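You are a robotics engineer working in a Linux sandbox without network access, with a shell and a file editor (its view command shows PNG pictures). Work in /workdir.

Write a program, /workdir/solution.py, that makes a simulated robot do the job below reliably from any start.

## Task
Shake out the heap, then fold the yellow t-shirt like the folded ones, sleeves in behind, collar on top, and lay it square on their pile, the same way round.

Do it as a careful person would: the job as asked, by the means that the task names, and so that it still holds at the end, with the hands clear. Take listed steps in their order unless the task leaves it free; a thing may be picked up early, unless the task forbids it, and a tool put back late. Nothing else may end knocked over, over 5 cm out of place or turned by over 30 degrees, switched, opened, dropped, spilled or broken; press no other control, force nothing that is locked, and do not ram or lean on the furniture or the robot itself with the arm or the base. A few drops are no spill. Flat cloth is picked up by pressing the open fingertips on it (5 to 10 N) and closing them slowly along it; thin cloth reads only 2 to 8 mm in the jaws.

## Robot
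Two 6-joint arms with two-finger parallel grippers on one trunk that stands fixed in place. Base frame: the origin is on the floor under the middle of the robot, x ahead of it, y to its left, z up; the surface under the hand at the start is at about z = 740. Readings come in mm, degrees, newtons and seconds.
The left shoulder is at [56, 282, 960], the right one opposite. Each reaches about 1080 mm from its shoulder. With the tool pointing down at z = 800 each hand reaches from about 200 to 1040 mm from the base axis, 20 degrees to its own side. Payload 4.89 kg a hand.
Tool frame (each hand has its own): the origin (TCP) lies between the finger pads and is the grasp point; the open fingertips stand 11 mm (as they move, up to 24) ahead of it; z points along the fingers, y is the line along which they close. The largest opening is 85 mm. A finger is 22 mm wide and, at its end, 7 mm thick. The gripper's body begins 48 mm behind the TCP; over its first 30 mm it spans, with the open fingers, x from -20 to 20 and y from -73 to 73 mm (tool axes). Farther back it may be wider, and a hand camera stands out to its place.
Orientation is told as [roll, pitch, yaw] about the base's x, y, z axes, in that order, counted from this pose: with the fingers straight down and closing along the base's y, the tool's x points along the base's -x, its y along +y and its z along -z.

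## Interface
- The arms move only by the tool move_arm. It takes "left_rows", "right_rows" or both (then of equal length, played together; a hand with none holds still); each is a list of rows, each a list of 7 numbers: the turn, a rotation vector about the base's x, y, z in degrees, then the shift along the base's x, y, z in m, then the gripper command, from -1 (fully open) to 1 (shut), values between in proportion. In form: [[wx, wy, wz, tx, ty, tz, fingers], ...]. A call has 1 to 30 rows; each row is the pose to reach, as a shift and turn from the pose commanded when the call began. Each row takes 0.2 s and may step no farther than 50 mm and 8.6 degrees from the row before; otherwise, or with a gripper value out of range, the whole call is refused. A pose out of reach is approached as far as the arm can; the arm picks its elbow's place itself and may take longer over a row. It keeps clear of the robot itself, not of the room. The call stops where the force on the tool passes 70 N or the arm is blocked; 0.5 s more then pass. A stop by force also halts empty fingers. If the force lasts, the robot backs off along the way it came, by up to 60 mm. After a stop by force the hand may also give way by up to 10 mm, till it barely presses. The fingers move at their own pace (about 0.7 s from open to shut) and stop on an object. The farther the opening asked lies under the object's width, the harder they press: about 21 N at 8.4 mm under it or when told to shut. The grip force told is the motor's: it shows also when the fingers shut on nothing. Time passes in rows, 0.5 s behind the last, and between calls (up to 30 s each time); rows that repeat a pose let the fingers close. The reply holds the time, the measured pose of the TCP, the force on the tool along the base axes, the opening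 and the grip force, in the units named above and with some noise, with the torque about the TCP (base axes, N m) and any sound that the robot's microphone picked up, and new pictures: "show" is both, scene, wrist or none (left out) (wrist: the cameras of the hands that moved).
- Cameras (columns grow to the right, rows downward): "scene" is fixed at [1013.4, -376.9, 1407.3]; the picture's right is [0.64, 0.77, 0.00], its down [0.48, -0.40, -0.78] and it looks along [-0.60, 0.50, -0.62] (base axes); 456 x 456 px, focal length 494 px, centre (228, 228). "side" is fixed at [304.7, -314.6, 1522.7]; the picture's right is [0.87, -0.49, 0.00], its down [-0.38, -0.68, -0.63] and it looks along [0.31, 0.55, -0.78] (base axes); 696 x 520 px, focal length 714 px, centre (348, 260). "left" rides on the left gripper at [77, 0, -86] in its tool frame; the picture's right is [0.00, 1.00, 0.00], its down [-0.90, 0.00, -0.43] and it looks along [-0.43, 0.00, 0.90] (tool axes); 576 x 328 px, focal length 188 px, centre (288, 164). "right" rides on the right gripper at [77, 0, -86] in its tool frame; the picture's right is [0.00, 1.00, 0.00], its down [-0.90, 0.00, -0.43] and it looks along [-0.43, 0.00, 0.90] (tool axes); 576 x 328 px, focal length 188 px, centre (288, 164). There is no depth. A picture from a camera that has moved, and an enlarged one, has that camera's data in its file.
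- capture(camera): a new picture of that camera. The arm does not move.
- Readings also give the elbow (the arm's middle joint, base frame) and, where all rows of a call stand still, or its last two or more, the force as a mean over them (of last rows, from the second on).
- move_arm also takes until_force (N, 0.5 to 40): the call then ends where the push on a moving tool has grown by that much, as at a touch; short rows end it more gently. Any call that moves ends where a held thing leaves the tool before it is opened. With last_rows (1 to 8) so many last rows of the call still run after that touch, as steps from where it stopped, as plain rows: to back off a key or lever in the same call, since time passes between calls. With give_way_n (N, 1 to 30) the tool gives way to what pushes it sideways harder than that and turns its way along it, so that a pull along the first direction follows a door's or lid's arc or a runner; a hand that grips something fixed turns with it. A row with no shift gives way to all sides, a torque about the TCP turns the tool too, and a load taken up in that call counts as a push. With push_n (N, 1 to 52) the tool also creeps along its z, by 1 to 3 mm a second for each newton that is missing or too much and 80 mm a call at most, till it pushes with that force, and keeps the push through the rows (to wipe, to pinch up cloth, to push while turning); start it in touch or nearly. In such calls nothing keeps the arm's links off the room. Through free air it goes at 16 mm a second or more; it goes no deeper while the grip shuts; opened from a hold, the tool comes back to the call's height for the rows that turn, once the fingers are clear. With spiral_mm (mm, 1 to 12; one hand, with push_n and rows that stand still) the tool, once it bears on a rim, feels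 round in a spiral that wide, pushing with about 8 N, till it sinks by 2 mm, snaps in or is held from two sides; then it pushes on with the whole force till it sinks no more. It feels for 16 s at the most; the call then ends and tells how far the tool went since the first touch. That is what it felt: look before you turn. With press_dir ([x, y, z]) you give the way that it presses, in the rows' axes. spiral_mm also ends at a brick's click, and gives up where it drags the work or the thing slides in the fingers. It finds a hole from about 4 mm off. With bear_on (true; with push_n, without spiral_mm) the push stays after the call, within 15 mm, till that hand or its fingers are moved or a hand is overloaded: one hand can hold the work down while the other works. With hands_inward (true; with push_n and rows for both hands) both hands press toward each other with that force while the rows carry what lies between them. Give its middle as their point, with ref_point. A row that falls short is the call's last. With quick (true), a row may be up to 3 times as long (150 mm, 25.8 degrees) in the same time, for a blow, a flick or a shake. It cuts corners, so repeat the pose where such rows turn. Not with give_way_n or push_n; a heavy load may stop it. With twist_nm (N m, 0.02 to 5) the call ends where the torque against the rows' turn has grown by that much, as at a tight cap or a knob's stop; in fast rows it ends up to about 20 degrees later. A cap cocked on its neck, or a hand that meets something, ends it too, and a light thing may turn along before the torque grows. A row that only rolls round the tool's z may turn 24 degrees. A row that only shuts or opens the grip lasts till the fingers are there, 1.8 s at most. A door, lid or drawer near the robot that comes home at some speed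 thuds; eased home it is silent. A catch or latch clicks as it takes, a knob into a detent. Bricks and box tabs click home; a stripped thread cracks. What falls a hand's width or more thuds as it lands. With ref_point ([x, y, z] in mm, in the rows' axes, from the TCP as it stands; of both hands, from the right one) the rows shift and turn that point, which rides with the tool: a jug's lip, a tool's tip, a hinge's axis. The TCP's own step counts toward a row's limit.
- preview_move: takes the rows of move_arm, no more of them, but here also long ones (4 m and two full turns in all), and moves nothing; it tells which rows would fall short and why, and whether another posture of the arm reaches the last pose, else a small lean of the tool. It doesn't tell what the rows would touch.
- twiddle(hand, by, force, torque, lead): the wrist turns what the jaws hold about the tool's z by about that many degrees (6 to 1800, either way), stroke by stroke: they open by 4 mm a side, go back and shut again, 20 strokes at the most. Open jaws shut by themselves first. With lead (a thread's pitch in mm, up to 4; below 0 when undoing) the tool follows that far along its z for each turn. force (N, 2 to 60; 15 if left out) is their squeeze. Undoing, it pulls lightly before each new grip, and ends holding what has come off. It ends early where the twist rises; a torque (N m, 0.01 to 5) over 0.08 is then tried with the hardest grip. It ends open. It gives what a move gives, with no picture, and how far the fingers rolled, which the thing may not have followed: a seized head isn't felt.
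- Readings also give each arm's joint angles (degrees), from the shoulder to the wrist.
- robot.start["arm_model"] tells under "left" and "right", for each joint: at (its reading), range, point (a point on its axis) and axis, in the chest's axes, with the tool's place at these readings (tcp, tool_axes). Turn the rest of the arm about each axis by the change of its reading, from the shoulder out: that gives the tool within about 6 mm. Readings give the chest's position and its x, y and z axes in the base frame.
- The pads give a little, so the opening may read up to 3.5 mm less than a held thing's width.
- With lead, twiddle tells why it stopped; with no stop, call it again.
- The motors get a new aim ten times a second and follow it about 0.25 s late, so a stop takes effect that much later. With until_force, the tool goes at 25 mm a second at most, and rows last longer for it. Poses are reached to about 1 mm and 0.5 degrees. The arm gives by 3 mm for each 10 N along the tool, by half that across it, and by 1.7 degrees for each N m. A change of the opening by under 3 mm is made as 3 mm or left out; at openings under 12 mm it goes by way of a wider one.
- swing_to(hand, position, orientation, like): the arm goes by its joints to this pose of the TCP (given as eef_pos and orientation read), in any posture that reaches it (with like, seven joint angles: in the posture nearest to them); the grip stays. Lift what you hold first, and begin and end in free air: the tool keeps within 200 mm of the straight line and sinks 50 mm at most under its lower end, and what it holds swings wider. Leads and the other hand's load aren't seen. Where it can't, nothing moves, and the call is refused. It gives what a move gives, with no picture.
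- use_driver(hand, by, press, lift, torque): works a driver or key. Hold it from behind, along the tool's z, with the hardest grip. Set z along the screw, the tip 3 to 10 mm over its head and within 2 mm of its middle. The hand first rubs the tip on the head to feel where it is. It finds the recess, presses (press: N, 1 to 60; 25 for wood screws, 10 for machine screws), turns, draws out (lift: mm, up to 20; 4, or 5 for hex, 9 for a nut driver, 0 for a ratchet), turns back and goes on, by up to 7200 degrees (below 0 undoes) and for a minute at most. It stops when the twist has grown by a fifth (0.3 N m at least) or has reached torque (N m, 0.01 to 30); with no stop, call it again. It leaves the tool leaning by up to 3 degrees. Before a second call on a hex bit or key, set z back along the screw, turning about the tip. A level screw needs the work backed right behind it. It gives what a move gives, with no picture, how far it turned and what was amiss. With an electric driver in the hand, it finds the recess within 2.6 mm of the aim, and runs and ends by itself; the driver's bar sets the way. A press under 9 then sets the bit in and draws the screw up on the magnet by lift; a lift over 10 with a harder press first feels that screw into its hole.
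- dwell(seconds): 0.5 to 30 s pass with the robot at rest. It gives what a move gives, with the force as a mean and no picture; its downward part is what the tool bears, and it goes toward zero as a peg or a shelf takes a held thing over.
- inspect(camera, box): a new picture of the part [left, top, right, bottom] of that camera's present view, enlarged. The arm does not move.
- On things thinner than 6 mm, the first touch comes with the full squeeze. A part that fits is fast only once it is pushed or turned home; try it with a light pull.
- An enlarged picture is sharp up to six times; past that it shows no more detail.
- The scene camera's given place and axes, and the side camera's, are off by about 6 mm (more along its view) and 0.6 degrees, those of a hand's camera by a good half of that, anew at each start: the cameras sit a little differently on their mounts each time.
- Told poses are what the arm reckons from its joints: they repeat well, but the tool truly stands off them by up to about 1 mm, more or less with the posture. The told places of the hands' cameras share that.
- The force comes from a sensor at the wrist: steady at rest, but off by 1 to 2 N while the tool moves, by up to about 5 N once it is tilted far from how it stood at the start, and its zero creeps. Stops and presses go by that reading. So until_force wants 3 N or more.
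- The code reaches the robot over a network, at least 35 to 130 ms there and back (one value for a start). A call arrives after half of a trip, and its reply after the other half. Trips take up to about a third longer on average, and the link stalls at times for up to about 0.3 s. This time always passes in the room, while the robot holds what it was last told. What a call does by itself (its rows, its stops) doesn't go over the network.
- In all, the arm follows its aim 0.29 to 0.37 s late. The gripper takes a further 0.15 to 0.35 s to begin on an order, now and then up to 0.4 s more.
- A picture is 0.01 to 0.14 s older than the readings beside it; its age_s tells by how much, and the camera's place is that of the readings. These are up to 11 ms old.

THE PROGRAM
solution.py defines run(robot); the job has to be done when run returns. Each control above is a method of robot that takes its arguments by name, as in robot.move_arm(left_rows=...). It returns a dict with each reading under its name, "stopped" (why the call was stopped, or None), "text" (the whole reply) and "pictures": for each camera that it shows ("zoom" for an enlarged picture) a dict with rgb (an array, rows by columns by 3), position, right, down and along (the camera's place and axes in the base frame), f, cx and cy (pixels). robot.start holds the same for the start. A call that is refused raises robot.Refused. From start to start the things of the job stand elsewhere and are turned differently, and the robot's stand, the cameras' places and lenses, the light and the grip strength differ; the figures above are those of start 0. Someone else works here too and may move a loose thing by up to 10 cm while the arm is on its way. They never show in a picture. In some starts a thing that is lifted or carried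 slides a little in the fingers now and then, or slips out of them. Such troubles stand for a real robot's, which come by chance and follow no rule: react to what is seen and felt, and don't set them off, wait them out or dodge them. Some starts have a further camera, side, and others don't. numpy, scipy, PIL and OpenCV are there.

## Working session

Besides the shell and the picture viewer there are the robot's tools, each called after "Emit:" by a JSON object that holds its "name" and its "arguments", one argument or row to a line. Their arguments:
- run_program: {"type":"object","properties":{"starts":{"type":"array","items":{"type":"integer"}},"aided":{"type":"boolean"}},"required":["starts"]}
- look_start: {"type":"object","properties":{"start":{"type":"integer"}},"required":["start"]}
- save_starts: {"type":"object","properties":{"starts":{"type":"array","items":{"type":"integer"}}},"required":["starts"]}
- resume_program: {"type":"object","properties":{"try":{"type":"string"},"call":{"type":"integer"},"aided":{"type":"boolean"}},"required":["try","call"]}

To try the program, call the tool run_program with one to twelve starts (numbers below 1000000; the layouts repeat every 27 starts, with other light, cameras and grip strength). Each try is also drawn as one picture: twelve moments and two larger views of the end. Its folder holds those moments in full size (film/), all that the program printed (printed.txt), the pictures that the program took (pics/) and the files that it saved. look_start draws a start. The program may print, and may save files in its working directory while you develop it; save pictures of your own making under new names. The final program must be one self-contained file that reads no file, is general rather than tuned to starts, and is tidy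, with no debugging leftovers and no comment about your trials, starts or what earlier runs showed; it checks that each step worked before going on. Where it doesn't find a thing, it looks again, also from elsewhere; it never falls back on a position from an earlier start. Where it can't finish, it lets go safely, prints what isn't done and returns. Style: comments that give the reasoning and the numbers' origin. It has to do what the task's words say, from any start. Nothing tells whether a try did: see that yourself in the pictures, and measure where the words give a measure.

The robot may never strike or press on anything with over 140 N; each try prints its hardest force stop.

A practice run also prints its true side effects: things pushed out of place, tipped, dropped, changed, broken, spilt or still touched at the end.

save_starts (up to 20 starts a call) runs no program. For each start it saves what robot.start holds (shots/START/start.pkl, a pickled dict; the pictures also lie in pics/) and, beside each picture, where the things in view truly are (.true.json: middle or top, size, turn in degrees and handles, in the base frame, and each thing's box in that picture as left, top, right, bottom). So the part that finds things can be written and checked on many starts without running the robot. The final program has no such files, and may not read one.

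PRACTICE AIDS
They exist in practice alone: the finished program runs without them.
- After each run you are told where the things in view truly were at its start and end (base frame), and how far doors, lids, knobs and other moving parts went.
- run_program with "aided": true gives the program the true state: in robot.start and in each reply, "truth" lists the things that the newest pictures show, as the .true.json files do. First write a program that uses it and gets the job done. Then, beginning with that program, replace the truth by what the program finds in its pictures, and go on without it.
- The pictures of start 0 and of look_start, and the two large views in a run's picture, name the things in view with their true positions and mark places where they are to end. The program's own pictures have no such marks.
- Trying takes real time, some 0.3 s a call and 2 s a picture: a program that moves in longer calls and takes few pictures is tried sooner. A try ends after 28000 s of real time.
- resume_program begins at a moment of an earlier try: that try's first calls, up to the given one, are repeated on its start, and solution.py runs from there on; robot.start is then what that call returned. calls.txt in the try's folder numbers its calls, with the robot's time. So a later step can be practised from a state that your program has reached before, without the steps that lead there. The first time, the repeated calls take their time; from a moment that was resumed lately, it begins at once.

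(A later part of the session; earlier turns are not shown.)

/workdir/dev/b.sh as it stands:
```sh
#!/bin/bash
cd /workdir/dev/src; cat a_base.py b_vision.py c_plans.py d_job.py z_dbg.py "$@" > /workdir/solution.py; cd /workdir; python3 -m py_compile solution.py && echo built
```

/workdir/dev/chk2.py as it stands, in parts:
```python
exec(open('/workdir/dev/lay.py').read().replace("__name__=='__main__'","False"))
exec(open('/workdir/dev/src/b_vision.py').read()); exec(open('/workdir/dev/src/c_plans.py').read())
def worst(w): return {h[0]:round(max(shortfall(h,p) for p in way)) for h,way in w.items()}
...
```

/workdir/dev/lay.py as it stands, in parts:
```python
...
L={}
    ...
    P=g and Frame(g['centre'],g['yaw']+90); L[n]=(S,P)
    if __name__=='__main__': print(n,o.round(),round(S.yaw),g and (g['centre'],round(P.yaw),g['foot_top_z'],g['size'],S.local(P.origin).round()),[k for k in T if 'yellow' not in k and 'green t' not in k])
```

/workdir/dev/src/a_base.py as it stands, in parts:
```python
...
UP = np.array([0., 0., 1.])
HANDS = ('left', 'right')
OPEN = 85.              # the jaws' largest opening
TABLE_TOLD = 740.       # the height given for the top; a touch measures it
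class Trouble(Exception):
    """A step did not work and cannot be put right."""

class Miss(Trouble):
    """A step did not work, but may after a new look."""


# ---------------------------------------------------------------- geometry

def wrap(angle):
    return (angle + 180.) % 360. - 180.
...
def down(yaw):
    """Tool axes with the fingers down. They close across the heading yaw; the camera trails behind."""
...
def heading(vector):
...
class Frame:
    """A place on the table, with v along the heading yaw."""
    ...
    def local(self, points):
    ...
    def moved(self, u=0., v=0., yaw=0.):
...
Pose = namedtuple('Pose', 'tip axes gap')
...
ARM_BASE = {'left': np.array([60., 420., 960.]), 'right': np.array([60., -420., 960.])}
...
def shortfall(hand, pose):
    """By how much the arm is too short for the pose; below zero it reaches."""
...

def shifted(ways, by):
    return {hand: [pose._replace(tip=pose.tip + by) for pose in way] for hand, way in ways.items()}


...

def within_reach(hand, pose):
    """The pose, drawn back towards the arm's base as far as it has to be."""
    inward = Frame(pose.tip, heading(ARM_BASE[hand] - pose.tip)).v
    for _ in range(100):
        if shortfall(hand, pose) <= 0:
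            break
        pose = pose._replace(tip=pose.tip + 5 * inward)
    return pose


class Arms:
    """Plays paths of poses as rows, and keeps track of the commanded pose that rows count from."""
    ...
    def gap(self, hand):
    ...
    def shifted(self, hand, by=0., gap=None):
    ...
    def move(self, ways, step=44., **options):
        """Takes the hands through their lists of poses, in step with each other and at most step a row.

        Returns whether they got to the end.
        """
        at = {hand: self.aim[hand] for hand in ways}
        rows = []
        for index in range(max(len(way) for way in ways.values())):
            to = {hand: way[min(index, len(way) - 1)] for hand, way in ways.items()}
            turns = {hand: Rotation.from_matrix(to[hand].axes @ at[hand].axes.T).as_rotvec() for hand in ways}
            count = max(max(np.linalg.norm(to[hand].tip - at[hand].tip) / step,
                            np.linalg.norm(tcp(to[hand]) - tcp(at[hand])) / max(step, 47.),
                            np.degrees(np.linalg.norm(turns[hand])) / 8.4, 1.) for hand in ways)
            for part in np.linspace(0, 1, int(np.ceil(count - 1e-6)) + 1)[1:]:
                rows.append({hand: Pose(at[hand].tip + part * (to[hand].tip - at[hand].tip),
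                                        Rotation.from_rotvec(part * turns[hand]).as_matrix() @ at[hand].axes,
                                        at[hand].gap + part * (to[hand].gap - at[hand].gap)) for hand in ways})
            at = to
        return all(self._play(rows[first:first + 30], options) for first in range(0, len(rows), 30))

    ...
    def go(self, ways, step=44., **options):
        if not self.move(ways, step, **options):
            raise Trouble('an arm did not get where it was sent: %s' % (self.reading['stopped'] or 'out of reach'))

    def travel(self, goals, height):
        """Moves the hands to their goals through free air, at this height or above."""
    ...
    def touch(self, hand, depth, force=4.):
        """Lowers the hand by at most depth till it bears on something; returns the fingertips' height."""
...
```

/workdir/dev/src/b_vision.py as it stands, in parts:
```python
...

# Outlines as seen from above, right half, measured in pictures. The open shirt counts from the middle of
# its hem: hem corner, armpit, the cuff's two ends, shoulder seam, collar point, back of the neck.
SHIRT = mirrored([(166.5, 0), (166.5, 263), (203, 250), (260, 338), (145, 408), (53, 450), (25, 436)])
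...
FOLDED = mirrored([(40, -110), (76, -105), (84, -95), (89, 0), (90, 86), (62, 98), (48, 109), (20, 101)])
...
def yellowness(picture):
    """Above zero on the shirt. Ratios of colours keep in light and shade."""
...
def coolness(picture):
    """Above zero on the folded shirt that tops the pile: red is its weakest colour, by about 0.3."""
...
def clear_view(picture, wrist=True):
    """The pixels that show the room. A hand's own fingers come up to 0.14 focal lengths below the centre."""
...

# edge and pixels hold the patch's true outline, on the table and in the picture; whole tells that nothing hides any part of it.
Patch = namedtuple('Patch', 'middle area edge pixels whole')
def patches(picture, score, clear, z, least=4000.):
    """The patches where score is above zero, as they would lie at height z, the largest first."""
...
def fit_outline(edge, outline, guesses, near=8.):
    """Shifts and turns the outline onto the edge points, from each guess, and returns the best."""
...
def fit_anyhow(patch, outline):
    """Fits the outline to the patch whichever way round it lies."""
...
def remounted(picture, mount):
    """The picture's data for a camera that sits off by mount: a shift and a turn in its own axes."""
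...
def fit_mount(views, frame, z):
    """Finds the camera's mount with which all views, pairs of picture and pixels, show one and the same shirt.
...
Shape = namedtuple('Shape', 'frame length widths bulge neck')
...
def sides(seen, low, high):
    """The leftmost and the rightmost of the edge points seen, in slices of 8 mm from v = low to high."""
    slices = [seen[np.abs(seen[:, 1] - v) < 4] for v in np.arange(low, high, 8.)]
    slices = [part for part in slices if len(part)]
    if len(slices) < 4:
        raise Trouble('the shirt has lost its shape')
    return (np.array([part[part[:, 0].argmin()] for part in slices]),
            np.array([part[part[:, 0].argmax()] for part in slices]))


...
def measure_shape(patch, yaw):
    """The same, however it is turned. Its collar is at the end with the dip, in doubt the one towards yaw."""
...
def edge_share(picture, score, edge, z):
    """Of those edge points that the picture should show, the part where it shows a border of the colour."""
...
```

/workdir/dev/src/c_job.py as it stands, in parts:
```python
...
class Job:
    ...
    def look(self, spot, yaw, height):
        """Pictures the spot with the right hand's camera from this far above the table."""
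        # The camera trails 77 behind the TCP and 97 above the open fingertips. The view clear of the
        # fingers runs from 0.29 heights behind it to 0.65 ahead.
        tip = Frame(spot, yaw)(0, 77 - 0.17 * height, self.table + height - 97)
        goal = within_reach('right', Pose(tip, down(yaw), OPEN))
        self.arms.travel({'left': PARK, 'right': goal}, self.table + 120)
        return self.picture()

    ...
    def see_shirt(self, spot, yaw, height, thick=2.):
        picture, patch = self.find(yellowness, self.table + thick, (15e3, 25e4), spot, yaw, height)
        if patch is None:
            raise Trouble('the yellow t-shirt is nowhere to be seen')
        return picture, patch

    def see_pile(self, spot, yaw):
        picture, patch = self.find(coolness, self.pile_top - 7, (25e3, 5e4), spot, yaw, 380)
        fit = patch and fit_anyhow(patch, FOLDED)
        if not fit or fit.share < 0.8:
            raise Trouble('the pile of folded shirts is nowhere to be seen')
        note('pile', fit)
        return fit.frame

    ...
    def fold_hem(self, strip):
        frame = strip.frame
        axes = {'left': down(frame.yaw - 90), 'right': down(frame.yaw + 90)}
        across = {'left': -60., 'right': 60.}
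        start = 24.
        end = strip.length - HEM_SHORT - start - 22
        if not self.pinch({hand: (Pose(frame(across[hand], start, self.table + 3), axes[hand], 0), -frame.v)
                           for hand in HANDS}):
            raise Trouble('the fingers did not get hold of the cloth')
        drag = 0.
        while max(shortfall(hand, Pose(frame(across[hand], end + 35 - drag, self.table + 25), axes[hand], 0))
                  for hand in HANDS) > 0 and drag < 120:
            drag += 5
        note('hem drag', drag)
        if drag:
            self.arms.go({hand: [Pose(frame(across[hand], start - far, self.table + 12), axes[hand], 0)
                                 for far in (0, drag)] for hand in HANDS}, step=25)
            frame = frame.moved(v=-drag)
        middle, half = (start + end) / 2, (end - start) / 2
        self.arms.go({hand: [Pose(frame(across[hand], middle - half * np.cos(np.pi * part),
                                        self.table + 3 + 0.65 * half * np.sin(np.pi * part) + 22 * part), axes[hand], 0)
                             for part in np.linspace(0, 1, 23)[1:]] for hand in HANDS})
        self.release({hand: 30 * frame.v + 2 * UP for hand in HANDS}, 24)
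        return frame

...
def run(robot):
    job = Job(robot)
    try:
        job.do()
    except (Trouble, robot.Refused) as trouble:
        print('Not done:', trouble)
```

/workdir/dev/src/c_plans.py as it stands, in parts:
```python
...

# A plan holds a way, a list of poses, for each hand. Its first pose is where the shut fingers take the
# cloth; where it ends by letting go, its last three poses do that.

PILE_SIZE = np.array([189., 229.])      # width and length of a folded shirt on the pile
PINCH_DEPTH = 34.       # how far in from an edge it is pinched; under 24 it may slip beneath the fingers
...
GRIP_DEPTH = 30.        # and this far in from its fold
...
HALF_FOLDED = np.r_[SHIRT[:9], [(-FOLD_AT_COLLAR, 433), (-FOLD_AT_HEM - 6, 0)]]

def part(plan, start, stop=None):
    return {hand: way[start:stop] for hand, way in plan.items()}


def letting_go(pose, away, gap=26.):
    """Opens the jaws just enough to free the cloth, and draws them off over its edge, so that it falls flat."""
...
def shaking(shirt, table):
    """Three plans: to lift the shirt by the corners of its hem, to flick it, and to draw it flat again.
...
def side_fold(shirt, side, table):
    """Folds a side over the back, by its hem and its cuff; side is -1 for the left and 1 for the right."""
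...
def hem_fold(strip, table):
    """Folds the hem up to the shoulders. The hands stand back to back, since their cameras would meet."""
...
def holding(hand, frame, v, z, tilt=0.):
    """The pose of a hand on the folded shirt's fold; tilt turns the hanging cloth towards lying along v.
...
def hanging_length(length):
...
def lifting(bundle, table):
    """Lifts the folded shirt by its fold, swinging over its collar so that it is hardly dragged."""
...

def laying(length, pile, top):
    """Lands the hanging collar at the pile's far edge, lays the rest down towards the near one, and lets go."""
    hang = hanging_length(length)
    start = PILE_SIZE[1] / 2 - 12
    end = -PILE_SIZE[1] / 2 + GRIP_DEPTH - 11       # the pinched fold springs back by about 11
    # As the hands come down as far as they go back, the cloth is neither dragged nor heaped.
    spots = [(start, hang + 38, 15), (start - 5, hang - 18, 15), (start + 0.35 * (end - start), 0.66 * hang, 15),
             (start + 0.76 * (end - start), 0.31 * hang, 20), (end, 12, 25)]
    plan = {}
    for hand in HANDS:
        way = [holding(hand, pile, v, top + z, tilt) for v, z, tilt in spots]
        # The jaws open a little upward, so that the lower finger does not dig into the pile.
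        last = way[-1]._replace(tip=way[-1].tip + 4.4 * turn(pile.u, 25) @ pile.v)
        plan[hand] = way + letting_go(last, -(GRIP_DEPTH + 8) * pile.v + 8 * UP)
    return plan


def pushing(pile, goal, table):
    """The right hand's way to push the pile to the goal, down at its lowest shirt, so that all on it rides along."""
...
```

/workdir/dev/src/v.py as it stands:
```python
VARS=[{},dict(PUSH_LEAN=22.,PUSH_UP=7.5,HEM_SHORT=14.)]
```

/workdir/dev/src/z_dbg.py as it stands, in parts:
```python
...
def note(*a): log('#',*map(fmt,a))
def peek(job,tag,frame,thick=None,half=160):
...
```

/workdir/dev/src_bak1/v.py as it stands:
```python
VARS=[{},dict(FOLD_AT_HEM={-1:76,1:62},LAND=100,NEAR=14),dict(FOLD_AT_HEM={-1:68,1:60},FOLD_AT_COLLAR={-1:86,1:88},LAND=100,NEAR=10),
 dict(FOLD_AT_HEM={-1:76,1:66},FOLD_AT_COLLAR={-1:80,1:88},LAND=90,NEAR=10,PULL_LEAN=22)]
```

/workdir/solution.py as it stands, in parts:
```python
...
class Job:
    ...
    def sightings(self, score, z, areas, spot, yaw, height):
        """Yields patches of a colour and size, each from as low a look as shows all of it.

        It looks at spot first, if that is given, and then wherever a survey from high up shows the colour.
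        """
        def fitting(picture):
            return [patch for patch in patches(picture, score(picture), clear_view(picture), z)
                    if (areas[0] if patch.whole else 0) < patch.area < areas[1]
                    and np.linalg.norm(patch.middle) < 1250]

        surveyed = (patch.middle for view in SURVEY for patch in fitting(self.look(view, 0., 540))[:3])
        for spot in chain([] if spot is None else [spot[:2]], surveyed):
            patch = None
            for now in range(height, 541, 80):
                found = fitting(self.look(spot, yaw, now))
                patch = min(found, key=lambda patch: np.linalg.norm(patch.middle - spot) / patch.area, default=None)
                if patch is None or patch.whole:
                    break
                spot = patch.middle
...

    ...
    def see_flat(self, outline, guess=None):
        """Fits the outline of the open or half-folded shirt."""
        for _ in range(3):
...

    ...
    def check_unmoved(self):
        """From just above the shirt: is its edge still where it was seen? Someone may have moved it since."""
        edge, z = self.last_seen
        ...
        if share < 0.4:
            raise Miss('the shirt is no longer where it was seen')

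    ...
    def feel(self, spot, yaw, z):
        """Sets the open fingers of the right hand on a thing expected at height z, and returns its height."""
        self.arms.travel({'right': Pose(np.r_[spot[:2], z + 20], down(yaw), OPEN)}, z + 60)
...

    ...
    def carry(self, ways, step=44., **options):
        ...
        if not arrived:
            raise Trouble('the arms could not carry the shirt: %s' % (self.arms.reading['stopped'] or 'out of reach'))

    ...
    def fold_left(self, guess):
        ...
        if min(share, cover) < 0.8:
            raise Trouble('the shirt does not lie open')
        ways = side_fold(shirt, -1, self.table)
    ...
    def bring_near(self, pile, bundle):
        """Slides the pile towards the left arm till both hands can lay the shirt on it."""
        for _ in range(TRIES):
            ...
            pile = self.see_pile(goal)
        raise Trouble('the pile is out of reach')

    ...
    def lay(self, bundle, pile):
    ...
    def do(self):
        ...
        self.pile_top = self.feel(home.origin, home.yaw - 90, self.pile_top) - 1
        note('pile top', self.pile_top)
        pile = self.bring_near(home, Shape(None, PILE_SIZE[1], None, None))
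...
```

```bash
cd /workdir/dev/src; cp -r ../src ../src_bak2; echo 'VARS=[{}]' > v.py
python3 - <<'E'
import re
p='a_base.py'; s=open(p).read()
s=s.replace('''class Miss(Trouble):
    """A step did not work, but may after a new look."""
''','''class Miss(Trouble):
    """A step was broken off, but may work after a new look."""


class Slip(Trouble):
    """The cloth left the fingers on its way; a look has to tell what became of it."""
''')
old=s[s.index('def shifted(ways, by):'):s.index('def within_reach')]
new='''def shifted(plan, by):
    """A plan holds a way, a list of poses, for each hand."""
    return {hand: [pose._replace(tip=pose.tip + by) for pose in way] for hand, way in plan.items()}


def part(plan, start, stop=None):
    return {hand: way[start:stop] for hand, way in plan.items()}


def worst_shortfall(plan):
    return max(shortfall(hand, pose) for hand, way in plan.items() for pose in way)


def least_shift(plans, direction, limit):
    """How far the plans have to be shifted so that all of them are within reach, or as nearly as can be."""
    return min(np.arange(0., limit + 1, 5.),
               key=lambda far: max(0., *(worst_shortfall(shifted(plan, far * direction)) for plan in plans)))


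'''
s=s.replace(old,new)
s=s.replace("for part in np.linspace(0, 1, int(np.ceil(count - 1e-6)) + 1)[1:]:","for done in np.linspace(0, 1, int(np.ceil(count - 1e-6)) + 1)[1:]:")
s=s.replace("at[hand].tip + part * (","at[hand].tip + done * (").replace("from_rotvec(part * turns","from_rotvec(done * turns").replace("at[hand].gap + part * (","at[hand].gap + done * (")
open(p,'w').write(s)

p='b_vision.py'; s=open(p).read()
s=s.replace('''    slices = [part for part in slices if len(part)]''','''    slices = [points for points in slices if len(points)]''')
s=s.replace('''    return (np.array([part[part[:, 0].argmin()] for part in slices]),
            np.array([part[part[:, 0].argmax()] for part in slices]))''','''    return (np.array([points[points[:, 0].argmin()] for points in slices]),
            np.array([points[points[:, 0].argmax()] for points in slices]))''')
s=s.replace('''# edge and pixels hold the patch's true outline, on the table and in the picture; whole tells that nothing hides any part of it.''','''# edge and pixels hold the patch's outline, on the table and in the picture, without the parts where the view
# cuts it off; whole tells that there are none.''')
open(p,'w').write(s)

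p='c_plans.py'; s=open(p).read()
s=s.replace('''# A plan holds a way, a list of poses, for each hand. Its first pose is where the shut fingers take the
# cloth; where it ends by letting go, its last three poses do that.''','''# A way's first pose is where the shut fingers take the cloth; where it ends by letting go, its last three
# poses do that.''')
s=s.replace('''def part(plan, start, stop=None):
    return {hand: way[start:stop] for hand, way in plan.items()}


''','')
s=s.replace('''def laying(length, pile, top):''','''def putting_back(bundle, table):
    """Lays the hanging shirt down again as it lay before it was lifted."""
    frame, hang = bundle.frame.moved(yaw=180), hanging_length(bundle.length)
    spots = [(-hang, hang + 80), (-hang, hang - 18), (-GRIP_DEPTH, 15)]
    ways = {hand: [holding(hand, frame, v, table + z) for v, z in spots] for hand in HANDS}
    return {hand: way + letting_go(way[-1], (GRIP_DEPTH + 8) * frame.v + 8 * UP) for hand, way in ways.items()}


def laying(length, pile, top):''')
open(p,'w').write(s)
E
cat > d_job.py <<'E'


# ---------------------------------------------------------------- the job

PARK = Pose(np.array([430., 330., 950.]), down(0), OPEN)    # the left hand, out of the right camera's way
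SURVEY = [(680., -200.), (380., -300.), (500., 150.), (650., -600.)]    # these views cover all within reach
MIDDLE = 225.       # from the open shirt's hem to its middle
ASKEW = 6.5         # a shirt's edge lies 1 to 5 off the outline on average, one with a part folded under far more
NEAT = 25.          # a neat shirt is this near to the pile's size and edges,
STICKING_OUT = 15.  # and nothing sticks out of it by more than this
TRIES = 3


class Job:
    def __init__(self, robot):
        self.robot = robot
        self.arms = Arms(robot)
        self.mount = np.zeros(6)
        self.table = TABLE_TOLD
        self.shirt = None                   # where the shirt's middle is expected
        self.last_seen = None               # its edge in the latest look, and the height of that edge
        self.pile = None                    # where the pile is expected
        self.home = None                    # where it lay before it was pushed
        self.pile_top = TABLE_TOLD + 42.    # two shirts, until a touch tells
        self.beneath = None                 # how the pile lies under the shirt, once that hides it

    # ------------------------------------------------------------ looking

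    def picture(self):
        return remounted(self.robot.capture(camera='right')['pictures']['right'], self.mount)

    def look(self, spot, yaw, height):
        """Pictures the spot with the right hand's camera from this far above the table."""
        # The camera trails 77 behind the TCP and 97 above the open fingertips. The view clear of the
        # fingers runs from 0.29 heights behind it to 0.65 ahead.
        tip = Frame(spot, yaw)(0, 77 - 0.17 * height, self.table + height - 97)
        goal = within_reach('right', Pose(tip, down(yaw), OPEN))
        self.arms.travel({'left': PARK, 'right': goal}, self.table + 120)
        return self.picture()

    def sightings(self, score, z, areas, guess, aside, height):
        """Yields patches of a colour and size, each from as low a look as shows all of it.

        It looks at the guess first, if there is one, with the camera turned aside by so much, and then wherever
        a survey from high up shows the colour.
        """
        def fitting(picture):
            return [patch for patch in patches(picture, score(picture), clear_view(picture), z)
                    if (areas[0] if patch.whole else 0) < patch.area < areas[1]
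                    and np.linalg.norm(patch.middle) < 1250]

        yaw = 0. if guess is None else wrap(guess.yaw + aside)
        surveyed = (patch.middle for view in SURVEY for patch in fitting(self.look(view, 0., 540))[:3])
        for spot in chain([] if guess is None else [guess.origin[:2]], surveyed):
            patch = None
            for now in range(height, 541, 80):
                found = fitting(self.look(spot, yaw, now))
                patch = min(found, key=lambda patch: np.linalg.norm(patch.middle - spot) / patch.area, default=None)
                if patch is None or patch.whole:
                    break
                spot = patch.middle
            if patch and patch.area > areas[0]:
                yield patch

    def see_shirt(self, z, height, aside=None):
        """Unless told otherwise the camera looks along the shirt, from the end that is nearer to the robot."""
        if aside is None:
            aside = 0 if self.shirt is None or abs(self.shirt.yaw) < 90 else 180
        for patch in self.sightings(yellowness, z, (15e3, 25e4), self.shirt, aside, height):
            self.last_seen = patch.edge, z
            return patch
        raise Trouble('the yellow t-shirt is nowhere to be seen')

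    def see_flat(self, outline):
        """Fits the outline of the open or half-folded shirt."""
        for _ in range(TRIES):
            patch = self.see_shirt(self.table + 2, 540)
            fit = fit_anyhow(patch, outline)
            note('shirt', fit, patch.whole)
            self.shirt = fit.frame.moved(v=MIDDLE)
            if patch.whole:
                break
        return fit

    def see_shape(self, z, aside=None):
        """Measures the shirt once both its sides are folded in."""
        shape = measure_shape(self.see_shirt(z, 380, aside), self.shirt.yaw)
        note('shape', shape)
        self.shirt = shape.frame.moved(v=shape.length / 2)
        return shape

    def see_strip(self):
        return self.see_shape(self.table + 6, 90)       # so long a thing goes across the picture

    def see_bundle(self):
        return self.see_shape(self.table + 10)

    def see_laid(self):
        return self.see_shape(self.pile_top + 10, -90)

    def see_pile(self):
        if self.beneath is not None:
            self.shirt = self.pile
            self.pile = self.see_laid().frame.moved(*self.beneath)
            return
        # The outline is that of the top shirt's rounded edge, 7 below its top.
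        for patch in self.sightings(coolness, self.pile_top - 7, (25e3, 5e4), self.pile, -90, 380):
            fit = fit_anyhow(patch, FOLDED)
            note('pile', fit)
            if fit.share > 0.8:
                self.pile = fit.frame
                return
        raise Trouble('the pile of folded shirts is nowhere to be seen')

    def glimpse_pile(self):
        """Finds the pile past the shirt that hangs over it, which hides a third of it. Tells whether it could."""
        picture = self.picture()
        for patch in patches(picture, coolness(picture), clear_view(picture), self.pile_top - 7):
            fit = fit_outline(patch.edge, FOLDED, [self.pile])
            note('glimpse', fit)
            if min(fit.share, fit.cover) > 0.5:
                self.pile = fit.frame
                return True
        return False

    def check_unmoved(self):
        """From just above the shirt: is its edge still where it was seen? Someone may have moved it since."""
        edge, z = self.last_seen
        picture = self.picture()
        share = edge_share(picture, yellowness(picture), edge, z)
        note('unmoved', share)
        if share < 0.4:
            raise Miss('the shirt is no longer where it was seen')

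    # ------------------------------------------------------------ handling cloth

    def feel(self, spot, yaw, z):
        """Sets the open fingers of the right hand on a thing expected at height z, and returns its height."""
        self.arms.travel({'right': Pose(np.r_[spot[:2], z + 20], down(yaw), OPEN)}, z + 60)
        return self.arms.touch('right', 50)

    def push(self, goal):
        """Slides the pile to the goal. The fingers stand as the pile first did, so that pushes do not turn it on."""
        way = pushing(Frame(self.pile.origin, self.home.yaw), goal, self.table)
        self.arms.travel({'right': way[0]}, self.table + 110)
        if not self.arms.move({'right': way[1:2]}, step=5, until_force=10):
            self.arms.go({'right': way[:1]}, step=15)
            raise Miss('the fingers met something beside the pile')
        self.pile = Frame(goal, self.pile.yaw)
        self.arms.go({'right': way[2:]}, step=15)

    def holds(self):
        return all(self.arms.gap(hand) > 1.5 for hand in HANDS)     # empty jaws read under 1, cloth 2 to 8

    def let_go(self):
        """Lowers what the hands hold till it bears, opens them there, and lifts them off."""
        arms = self.arms
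        shut = [hand for hand in HANDS if arms.aim[hand].gap < 10]
        drop = min([arms.aim[hand].tip[2] - self.table - 25 for hand in shut], default=0.)
        if drop > 0:
            arms.move({hand: [arms.shifted(hand, -drop * UP)] for hand in shut}, step=10, until_force=6)
        arms.move({hand: [arms.shifted(hand, 3 * UP, max(arms.aim[hand].gap, 30.))] * 4
                   + [arms.shifted(hand, max(0., self.table + 150 - arms.aim[hand].tip[2]) * UP, OPEN)]
                   for hand in HANDS}, step=15)

    def pinch(self, plan):
        """Takes up the flat cloth by its edge. One finger stays on it while the other sweeps the edge to it."""
        edge = self.last_seen[0]
        poses = {hand: way[0] for hand, way in plan.items()}
        spots = {}
        for hand, pose in poses.items():
            outward = pose.axes[:, 1] * (pose.axes[:2, 1] @ (pose.tip[:2] - edge.mean(0)))
            frame = Frame(pose.tip, heading(outward))
            # Where the edge lies more than 6 further in than planned, as after a miss, the pinch follows it.
            seen = frame.local(edge)
            depth = seen[np.abs(seen[:, 0]) < 11, 1].max(initial=0.)
            note('depth', depth)
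            spots[hand] = frame.moved(v=min(0., depth - PINCH_DEPTH + 6))

        def jaws(gaps, lift):
            return {hand: [Pose(spots[hand](0, gap / 2, pose.tip[2] + lift), pose.axes, gap) for gap in gaps]
                    for hand, pose in poses.items()}

        wide = PINCH_DEPTH + 10
        self.arms.travel({hand: way[0] for hand, way in jaws([wide], 50).items()}, self.table + 70)
        self.check_unmoved()
        self.arms.go(jaws([wide], 3), step=20)
        self.arms.go(jaws([wide] * 3 + list(np.linspace(wide, 0, 8)[1:]) + [0] * 2, 3), push_n=6, press_dir=[0, 0, -1])
        if not self.holds():
            raise Miss('the fingers did not catch the cloth')

    def grip_fold(self, plan, inward):
        """Takes the folded shirt by its fold in the same way; inward points from there to its collar."""
        def jaws(gaps, lift=0.):
            return {hand: [Pose(way[0].tip - inward * gap / 2 + lift * UP, way[0].axes, gap) for gap in gaps]
                    for hand, way in plan.items()}

        wide = GRIP_DEPTH + 26
        self.arms.travel({hand: way[0] for hand, way in jaws([wide], 55).items()}, self.table + 70)
        self.check_unmoved()
        self.arms.go(jaws([wide], 15), step=20)
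        # The fold is soft enough to be pressed by position: 5 above the table it gives 3 to 7 N.
        self.arms.go(jaws([wide] * 3), step=5)
        self.arms.go(jaws(list(np.linspace(wide, 0, 9)[1:]) + [0] * 3))
        if not self.holds():
            raise Miss('the fingers did not catch the fold')

    def carry(self, plan, step=44., **options):
        """Moves the hands with the cloth in them. A call also stops where that slips out."""
        arrived = self.arms.move(plan, step, **options)
        if not self.holds():
            raise Slip('the cloth slipped out of the fingers')
        if not arrived:
            raise Trouble('the arms could not carry the shirt: %s' % (self.arms.reading['stopped'] or 'out of reach'))

    def set_down(self, plan, step=44.):
        """Carries the cloth to the plan's end, opens the fingers, waits for them, and draws them off."""
        self.carry(part(plan, 0, -3), step)
        self.arms.go({hand: [way[-3]] * 4 + way[-2:] for hand, way in plan.items()}, step=14)

    def fold(self, plan, drag):
        """Makes a fold, after dragging the shirt by the pinched edge to where the arms are long enough."""
        self.pinch(plan)
        if drag.any():
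            self.carry({hand: [way[0]._replace(tip=way[0].tip + by + 5 * UP) for by in (0, drag)]
                        for hand, way in plan.items()}, step=25)
            self.shirt = Frame(self.shirt.origin + drag, self.shirt.yaw)
        self.set_down(part(shifted(plan, drag), 1))

    # ------------------------------------------------------------ the steps, each followed by its check

    def take_bearings(self):
        """Feels the table's height, and finds the camera's mount from three views of the open shirt."""
        shirt = self.see_flat(SHIRT).frame
        self.table = self.feel(self.shirt.origin, shirt.yaw, self.table + 3) - 3    # through two layers of cloth
        views = []
        for aside, height in ((0, 540), (90, 400), (-90, 400)):
            picture = self.look(self.shirt.origin, wrap(shirt.yaw + aside), height)
            found = patches(picture, yellowness(picture), clear_view(picture), self.table + 2)
            views += [(picture, patch.pixels) for patch in found[:1]]
        if len(views) == 3:
            mount, error = fit_mount(views, shirt, self.table + 2)
            note('mount', mount, error, self.table)
            if error < 2.5:     # views that agree leave about 1; otherwise the told mount is the better one
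                self.mount = mount

    def shake_out(self):
        lift, flick, spread = shaking(self.see_flat(SHIRT).frame, self.table)
        self.pinch(lift)
        self.carry(part(lift, 1))
        self.carry(flick, step=140, quick=True)
        self.set_down(spread, step=35)

    def lies_open(self):
        return self.see_flat(SHIRT).error < ASKEW

    def fold_left(self):
        fit = self.see_flat(SHIRT)
        peek(self, 'flat', self.shirt, 2, 300)
        if fit.error > ASKEW:
            raise Trouble('the shirt does not lie open')
        plan = side_fold(fit.frame, -1, self.table)
        # The left hand has to reach the right cuff next, with 35 to spare for the open jaws and the drag's error.
        far = least_shift([plan, side_fold(fit.frame.moved(u=35), 1, self.table)], -fit.frame.u, 190)
        note('drag', far)
        self.fold(plan, -far * fit.frame.u)

    def is_half_folded(self):
        return self.see_flat(HALF_FOLDED).error < ASKEW

    def fold_right(self):
        fit = self.see_flat(HALF_FOLDED)
        peek(self, 'half', self.shirt.moved(u=80), 2, 260)
        if fit.error > ASKEW:
            raise Trouble('the shirt does not lie with just its left side folded in')
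        # A fold is never quite where it was planned, so only the half that still lies open tells the place.
        edge = self.last_seen[0]
        shirt = fit_outline(edge[fit.frame.local(edge)[:, 0] > -40], SHIRT, [fit.frame]).frame
        self.fold(side_fold(shirt, 1, self.table), np.zeros(3))

    def is_strip(self):
        strip = self.see_strip()
        return strip.length > 400 and max(strip.widths) < PILE_SIZE[0] + NEAT

    def fold_hem(self):
        strip = self.see_strip()
        peek(self, 'sleeves', strip.frame.moved(v=320), 5)
        if strip.length < 400:
            raise Trouble('the shirt does not lie at full length')
        plan = hem_fold(strip, self.table)
        far = least_shift([plan], -strip.frame.v, 100)
        note('hem drag', far)
        self.fold(plan, -far * strip.frame.v)
        self.shirt = self.shirt.moved(v=strip.length / 4)

    def is_folded(self):
        return roughly_pile_sized(self.see_bundle())

    def bring_near(self):
        """Slides the pile towards the left arm till both hands can lay the shirt on it."""
        self.see_pile()
        if self.home is None:
            self.pile_top = self.feel(self.pile.origin, self.pile.yaw - 90, self.pile_top) - 1      # it gives by 1
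            note('pile top', self.pile_top)
            self.see_pile()
            self.home = self.pile
        for _ in range(TRIES):
            plan = laying(PILE_SIZE[1], self.pile, self.pile_top)
            note('near', worst_shortfall(plan))
            if worst_shortfall(plan) < 5:       # of the 14 that the arm's length leaves to spare
                return
            aside = min(wrap(heading(ARM_BASE['left'] - self.pile.origin) - self.pile.yaw), 90.)
            towards = self.pile.moved(yaw=aside).v
            # The pile may turn by a few degrees and trail behind the fingers, which costs up to 30 of reach.
            self.push(self.pile.origin + (least_shift([plan], towards, 300) + 30) * towards)
            self.see_pile()
        raise Trouble('the pile is out of reach')

    def turn_round(self):
        """Turns the folded shirt on the table till its collar points the opposite way to those on the pile.

        Lifted by its fold and laid down the other way, it then comes to lie as they do, collar on top.
        """
        for _ in range(TRIES):
            bundle = self.see_bundle()
            if not roughly_pile_sized(bundle):
                raise Trouble('the shirt has come unfolded')
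            angle = wrap(self.pile.yaw - bundle.frame.yaw - 90) - 90       # a half turn goes clockwise
            plan = lifting(bundle, self.table)
            note('turn', angle, worst_shortfall(plan))
            if abs(angle) < 25 and worst_shortfall(plan) < 5:       # the hands make up for the rest in the air
                return bundle
            # On its way it is drawn to where the right hand reaches its fold, with 30 to spare.
            turned = self.shirt.moved(yaw=angle)
            towards = Frame(turned.origin, heading(ARM_BASE['right'] - turned.origin)).v
            plan = lifting(bundle._replace(frame=turned.moved(v=-bundle.length / 2)), self.table)
            by = least_shift([shifted(plan, -30 * towards)], towards, 200) * towards
            note('by', by)
            # Its weight lies 10 towards the fold. The right hand turns freely to both sides of the heading -45.
            yaw = -45 - angle / 2
            start = self.shirt(0, -10)
            start[2] = self.feel(start, yaw, self.table + 15)
            way = [Pose(start + done * by, down(yaw + done * angle), OPEN) for done in np.linspace(0, 1, 23)]
            self.arms.go({'right': way}, step=12, push_n=4, press_dir=[0, 0, -1])
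            self.arms.go({'right': [self.arms.shifted('right', 50 * UP)]}, step=25)
            self.shirt = Frame(turned.origin + by, turned.yaw)
        raise Trouble('the shirt does not turn round')

    def stack(self):
        self.bring_near()
        bundle = self.turn_round()
        peek(self, 'bundle', self.shirt, 10)
        plan = lifting(bundle, self.table)
        self.grip_fold(plan, bundle.frame.v)
        self.carry(part(plan, 1))
        self.carry(part(laying(bundle.length, self.pile, self.pile_top), 0, 1), step=30)
        # Someone may have moved the pile meanwhile.
        found = self.glimpse_pile()
        peek(self, 'hang', self.pile)
        plan = laying(bundle.length, self.pile, self.pile_top)
        if not found or worst_shortfall(plan) > 12:
            self.set_down(putting_back(bundle, self.table), step=22)
            raise Miss('the pile is no longer where the hands reach it')
        self.set_down(plan, step=22)
        self.shirt = self.pile

    def lies_on_pile(self):
        laid = self.see_laid()
        peek(self, 'pile', self.pile, self.pile_top + 10 - self.table)
        if np.abs(self.pile.local(self.shirt.origin)).max() > PILE_SIZE[1]:
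            return False
        self.beneath = *laid.frame.local(self.pile.origin), self.pile.yaw - laid.frame.yaw
        seen = self.pile.local(self.last_seen[0])
        off = np.abs(np.r_[-seen.min(0), seen.max(0)] - np.tile(PILE_SIZE, 2) / 2).max()
        misfit = np.abs(np.ptp(seen, axis=0) - PILE_SIZE).max()
        askew = abs(wrap(laid.frame.yaw - self.pile.yaw))
        report = ('the shirt lies within %.0f mm of the edges of the pile, %.0f mm of its size and %.0f degrees '
                  'of its direction, and sticks out by %.0f mm' % (off, misfit, askew, laid.bulge))
        if max(off, misfit) > NEAT or askew > 15 or laid.bulge > STICKING_OUT:
            raise Trouble('not neat: ' + report)
        print('Measured:', report)
        return True

    def push_back(self):
        # The fingers push only on its long sides, and what they gain on less than 15 is not worth the touch.
        if self.home is not None and abs(Frame(self.pile.origin, self.home.yaw).local(self.home.origin)[0]) > 15:
            self.push(self.home.origin)

    def pile_is_back(self):
        self.see_pile()
        peek(self, 'home', self.home, self.pile_top + 10 - self.table)
        note('home', self.home.local(self.pile.origin), wrap(self.pile.yaw - self.home.yaw))
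        return np.linalg.norm(self.pile.origin - self.home.origin) < 40     # it may lie 50 off; a look errs by 10

    # ------------------------------------------------------------ the whole

    def attempt(self, step, check):
        for _ in range(TRIES):
            try:
                step()
            except (Miss, Slip) as trouble:
                print('Looking again:', trouble)
                self.let_go()
                if isinstance(trouble, Miss):
                    continue
            if check():
                return
        raise Trouble('it did not work in %d tries' % TRIES)

    def give_up(self):
        """Leaves the hands open and clear, and the pile where it was."""
        for step in (self.let_go, self.push_back):
            try:
                step()
            except (Trouble, self.robot.Refused) as trouble:
                print('Could not tidy up:', trouble)


def roughly_pile_sized(bundle):
    """On the table the fold is fuller and the sides are narrower than they will be on the pile."""
    return np.abs(np.r_[bundle.widths, bundle.length] - PILE_SIZE[[0, 0, 1]]).max() < NEAT + 20


def run(robot):
    job = Job(robot)
    steps = [('shaking the shirt out', job.shake_out, job.lies_open),
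             ('folding its left side in', job.fold_left, job.is_half_folded),
             ('folding its right side in', job.fold_right, job.is_strip),
             ('folding its hem up', job.fold_hem, job.is_folded),
             ('laying it neatly on the pile', job.stack, job.lies_on_pile),
             ('leaving the pile where it was', job.push_back, job.pile_is_back)]
    try:
        job.take_bearings()
        while steps:
            job.attempt(*steps[0][1:])
            del steps[0]
        print('Done: the shirt lies folded on the pile.')
    except (Trouble, robot.Refused) as trouble:
        print('Stopped:', trouble)
        job.give_up()
        print('Not done:', ', '.join(name for name, _, _ in steps))
E
../b.sh v.py
cat > ../chk3.py <<'E'
exec(open('/workdir/dev/lay.py').read().replace("__name__=='__main__'","False"))
exec(open('/workdir/dev/src/b_vision.py').read()); exec(open('/workdir/dev/src/c_plans.py').read())
W=lambda p:round(worst_shortfall(p))
for n,(S,P) in L.items():
    if P is None: print(n,'none'); continue
    T=740
    sh=[W(p) for p in shaking(S,T)]
    S=S.moved(v=-10)
    d=least_shift([side_fold(S,-1,T),side_fold(S.moved(u=35),1,T)],-S.u,190); S2=S.moved(u=-d)
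    hf=hem_fold(Shape(S2,443,None,0,0),T); d2=least_shift([hf],-S.v,100)
    M=S2.moved(v=443-115-d2); ang=wrap(P.yaw-M.yaw-90)-90; tu=M.moved(yaw=ang)
    tw=Frame(tu.origin,heading(ARM_BASE['right']-tu.origin)).v
    B=Shape(tu.moved(v=-115),230,None,0,0); pl=lifting(B,T); d3=least_shift([shifted(pl,-30*tw)],tw,200)
    la=laying(229,P,781); aside=min(wrap(heading(ARM_BASE['left']-P.origin)-P.yaw),90); tp=P.moved(yaw=aside).v; d4=least_shift([la],tp,300)
    print(n,round(S.yaw),round(P.yaw),'shake',sh,'drag',d,d2,'turn',round(ang),d3,M.local(M.origin+d3*tw).round(),W(shifted(pl,d3*tw)),W(shifted(putting_back(B,T),d3*tw)),'pull',round(aside),d4,d4 and [round(shortfall("right",p)) for p in pushing(P,P.origin+(d4+30)*tp,T)])
E
python3 ../chk3.py
```

```text
built
0 44 56 shake [-167, -167, -167] drag 60.0 0.0 turn -168 0.0 [0. 0.] -85 -43 pull 74 70.0 [-164, -169, -263, -244, -233]
1 42 58 shake [-121, -121, -121] drag 55.0 0.0 turn -164 10.0 [ -0. -10.] -33 11 pull 75 40.0 [-137, -142, -215, -196, -186]
2 52 60 shake [-148, -148, -148] drag 40.0 0.0 turn -172 0.0 [0. 0.] -80 -38 pull 71 115.0 [-133, -138, -263, -245, -234]
3 44 48 shake [-84, -84, -84] drag 70.0 0.0 turn -176 35.0 [ -1. -35.] -32 15 pull 85 15.0 [-126, -131, -188, -168, -158]
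4 46 46 shake [-119, -119, -119] drag 130.0 0.0 turn -180 0.0 [0. 0.] -72 -26 pull 85 80.0 [-112, -117, -221, -202, -191]
5 50 45 shake [-85, -85, -85] drag 60.0 0.0 turn -185 15.0 [ -2. -15.] -33 15 pull 90 55.0 [-39, -44, -127, -108, -98]
6 44 52 shake [-94, -94, -94] drag 110.0 0.0 turn -172 10.0 [ -0. -10.] -33 13 pull 84 95.0 [-25, -29, -144, -125, -115]
7 46 46 shake [-105, -105, -105] drag 75.0 0.0 turn -180 0.0 [0. 0.] -35 13 pull 87 0.0 0.0
8 45 41 shake [-96, -96, -96] drag 110.0 0.0 turn -184 0.0 [0. 0.] -35 13 pull 90 85.0 [-20, -25, -123, -106, -96]
9 41 39 shake [-161, -161, -161] drag 145.0 0.0 turn -182 0.0 [0. 0.] -111 -66 pull 90 100.0 [-64, -69, -184, -165, -155]
10 49 57 shake [-108, -108, -108] drag 50.0 0.0 turn -172 0.0 [0. 0.] -31 15 pull 76 110.0 [-93, -98, -220, -202, -192]
11 46 48 shake [-121, -121, -121] drag 70.0 0.0 turn -178 0.0 [0. 0.] -49 -2 pull 86 0.0 0.0
12 44 31 shake [-82, -82, -82] drag 125.0 0.0 turn -193 0.0 [0. 0.] -33 15 pull 90 75.0 [-47, -53, -119, -107, -98]
13 50 42 shake [-88, -88, -88] drag 50.0 0.0 turn -188 10.0 [ -1. -10.] -32 16 pull 90 40.0 [-80, -85, -160, -140, -130]
14 50 65 shake [-136, -136, -136] drag 80.0 0.0 turn -165 0.0 [0. 0.] -77 -38 pull 66 155.0 [-127, -131, -283, -266, -255]
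15 44 54 shake [-112, -112, -112] drag 145.0 0.0 turn -170 0.0 [0. 0.] -58 -13 pull 77 180.0 [-61, -65, -242, -223, -213]
16 41 44 shake [-125, -125, -125] drag 145.0 0.0 turn -177 0.0 [0. 0.] -64 -18 pull 88 145.0 [-30, -35, -190, -170, -160]
17 44 46 shake [-96, -96, -96] drag 120.0 0.0 turn -178 0.0 [0. 0.] -32 16 pull 86 95.0 [-73, -78, -194, -174, -164]
18 42 55 shake [-158, -158, -158] drag 140.0 0.0 turn -167 0.0 [0. 0.] -98 -56 pull 76 210.0 [-38, -42, -242, -223, -213]
19 38 34 shake [-134, -134, -134] drag 55.0 0.0 turn -184 0.0 [0. 0.] -45 3 pull 90 30.0 [-138, -144, -203, -186, -176]
20 44 48 shake [-85, -85, -85] drag 40.0 5.0 turn -176 35.0 [ -1. -35.] -31 16 pull 87 25.0 [-74, -79, -144, -124, -114]
21 46 38 shake [-191, -191, -191] drag 45.0 0.0 turn -188 0.0 [0. 0.] -128 -84 pull 90 5.0 [-154, -159, -208, -189, -179]
22 49 46 shake [-74, -74, -74] drag 65.0 0.0 turn -183 25.0 [ -2. -25.] -29 19 pull 90 0.0 0.0
23 none
24 47 68 shake [-137, -137, -137] drag 90.0 0.0 turn -159 0.0 [0. 0.] -67 -29 pull 63 175.0 [-116, -121, -287, -269, -259]
25 47 22 shake [-127, -127, -127] drag 95.0 0.0 turn -205 0.0 [0. 0.] -95 -52 pull 90 105.0 [-84, -89, -148, -141, -131]
26 47 48 shake [-130, -130, -130] drag 30.0 0.0 turn -179 0.0 [0. 0.] -47 -1 pull 85 0.0 0.0
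```

```bash
cd /workdir/dev/src; python3 - <<'E'
p='c_plans.py'; s=open(p).read()
s=s.replace('''    """Lays the hanging shirt down again as it lay before it was lifted."""''','''    """Lays the hanging shirt down as it lay before, but 40 nearer, which leaves the hands room to draw off."""''')
s=s.replace("frame, hang = bundle.frame.moved(yaw=180), hanging_length(bundle.length)","frame, hang = bundle.frame.moved(v=40, yaw=180), hanging_length(bundle.length)")
open(p,'w').write(s)
E
python3 ../chk3.py | cut -c1-110 | awk '{print $0}' | head -8; ../b.sh v.py
```

```text
0 44 56 shake [-167, -167, -167] drag 60.0 0.0 turn -168 0.0 [0. 0.] -85 -81 pull 74 70.0 [-164, -169, -263, -
1 42 58 shake [-121, -121, -121] drag 55.0 0.0 turn -164 10.0 [ -0. -10.] -33 -27 pull 75 40.0 [-137, -142, -2
2 52 60 shake [-148, -148, -148] drag 40.0 0.0 turn -172 0.0 [0. 0.] -80 -76 pull 71 115.0 [-133, -138, -263, 
3 44 48 shake [-84, -84, -84] drag 70.0 0.0 turn -176 35.0 [ -1. -35.] -32 -25 pull 85 15.0 [-126, -131, -188,
4 46 46 shake [-119, -119, -119] drag 130.0 0.0 turn -180 0.0 [0. 0.] -72 -66 pull 85 80.0 [-112, -117, -221, 
5 50 45 shake [-85, -85, -85] drag 60.0 0.0 turn -185 15.0 [ -2. -15.] -33 -25 pull 90 55.0 [-39, -44, -127, -
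6 44 52 shake [-94, -94, -94] drag 110.0 0.0 turn -172 10.0 [ -0. -10.] -33 -26 pull 84 95.0 [-25, -29, -144, 
7 46 46 shake [-105, -105, -105] drag 75.0 0.0 turn -180 0.0 [0. 0.] -35 -27 pull 87 0.0 0.0
built
```

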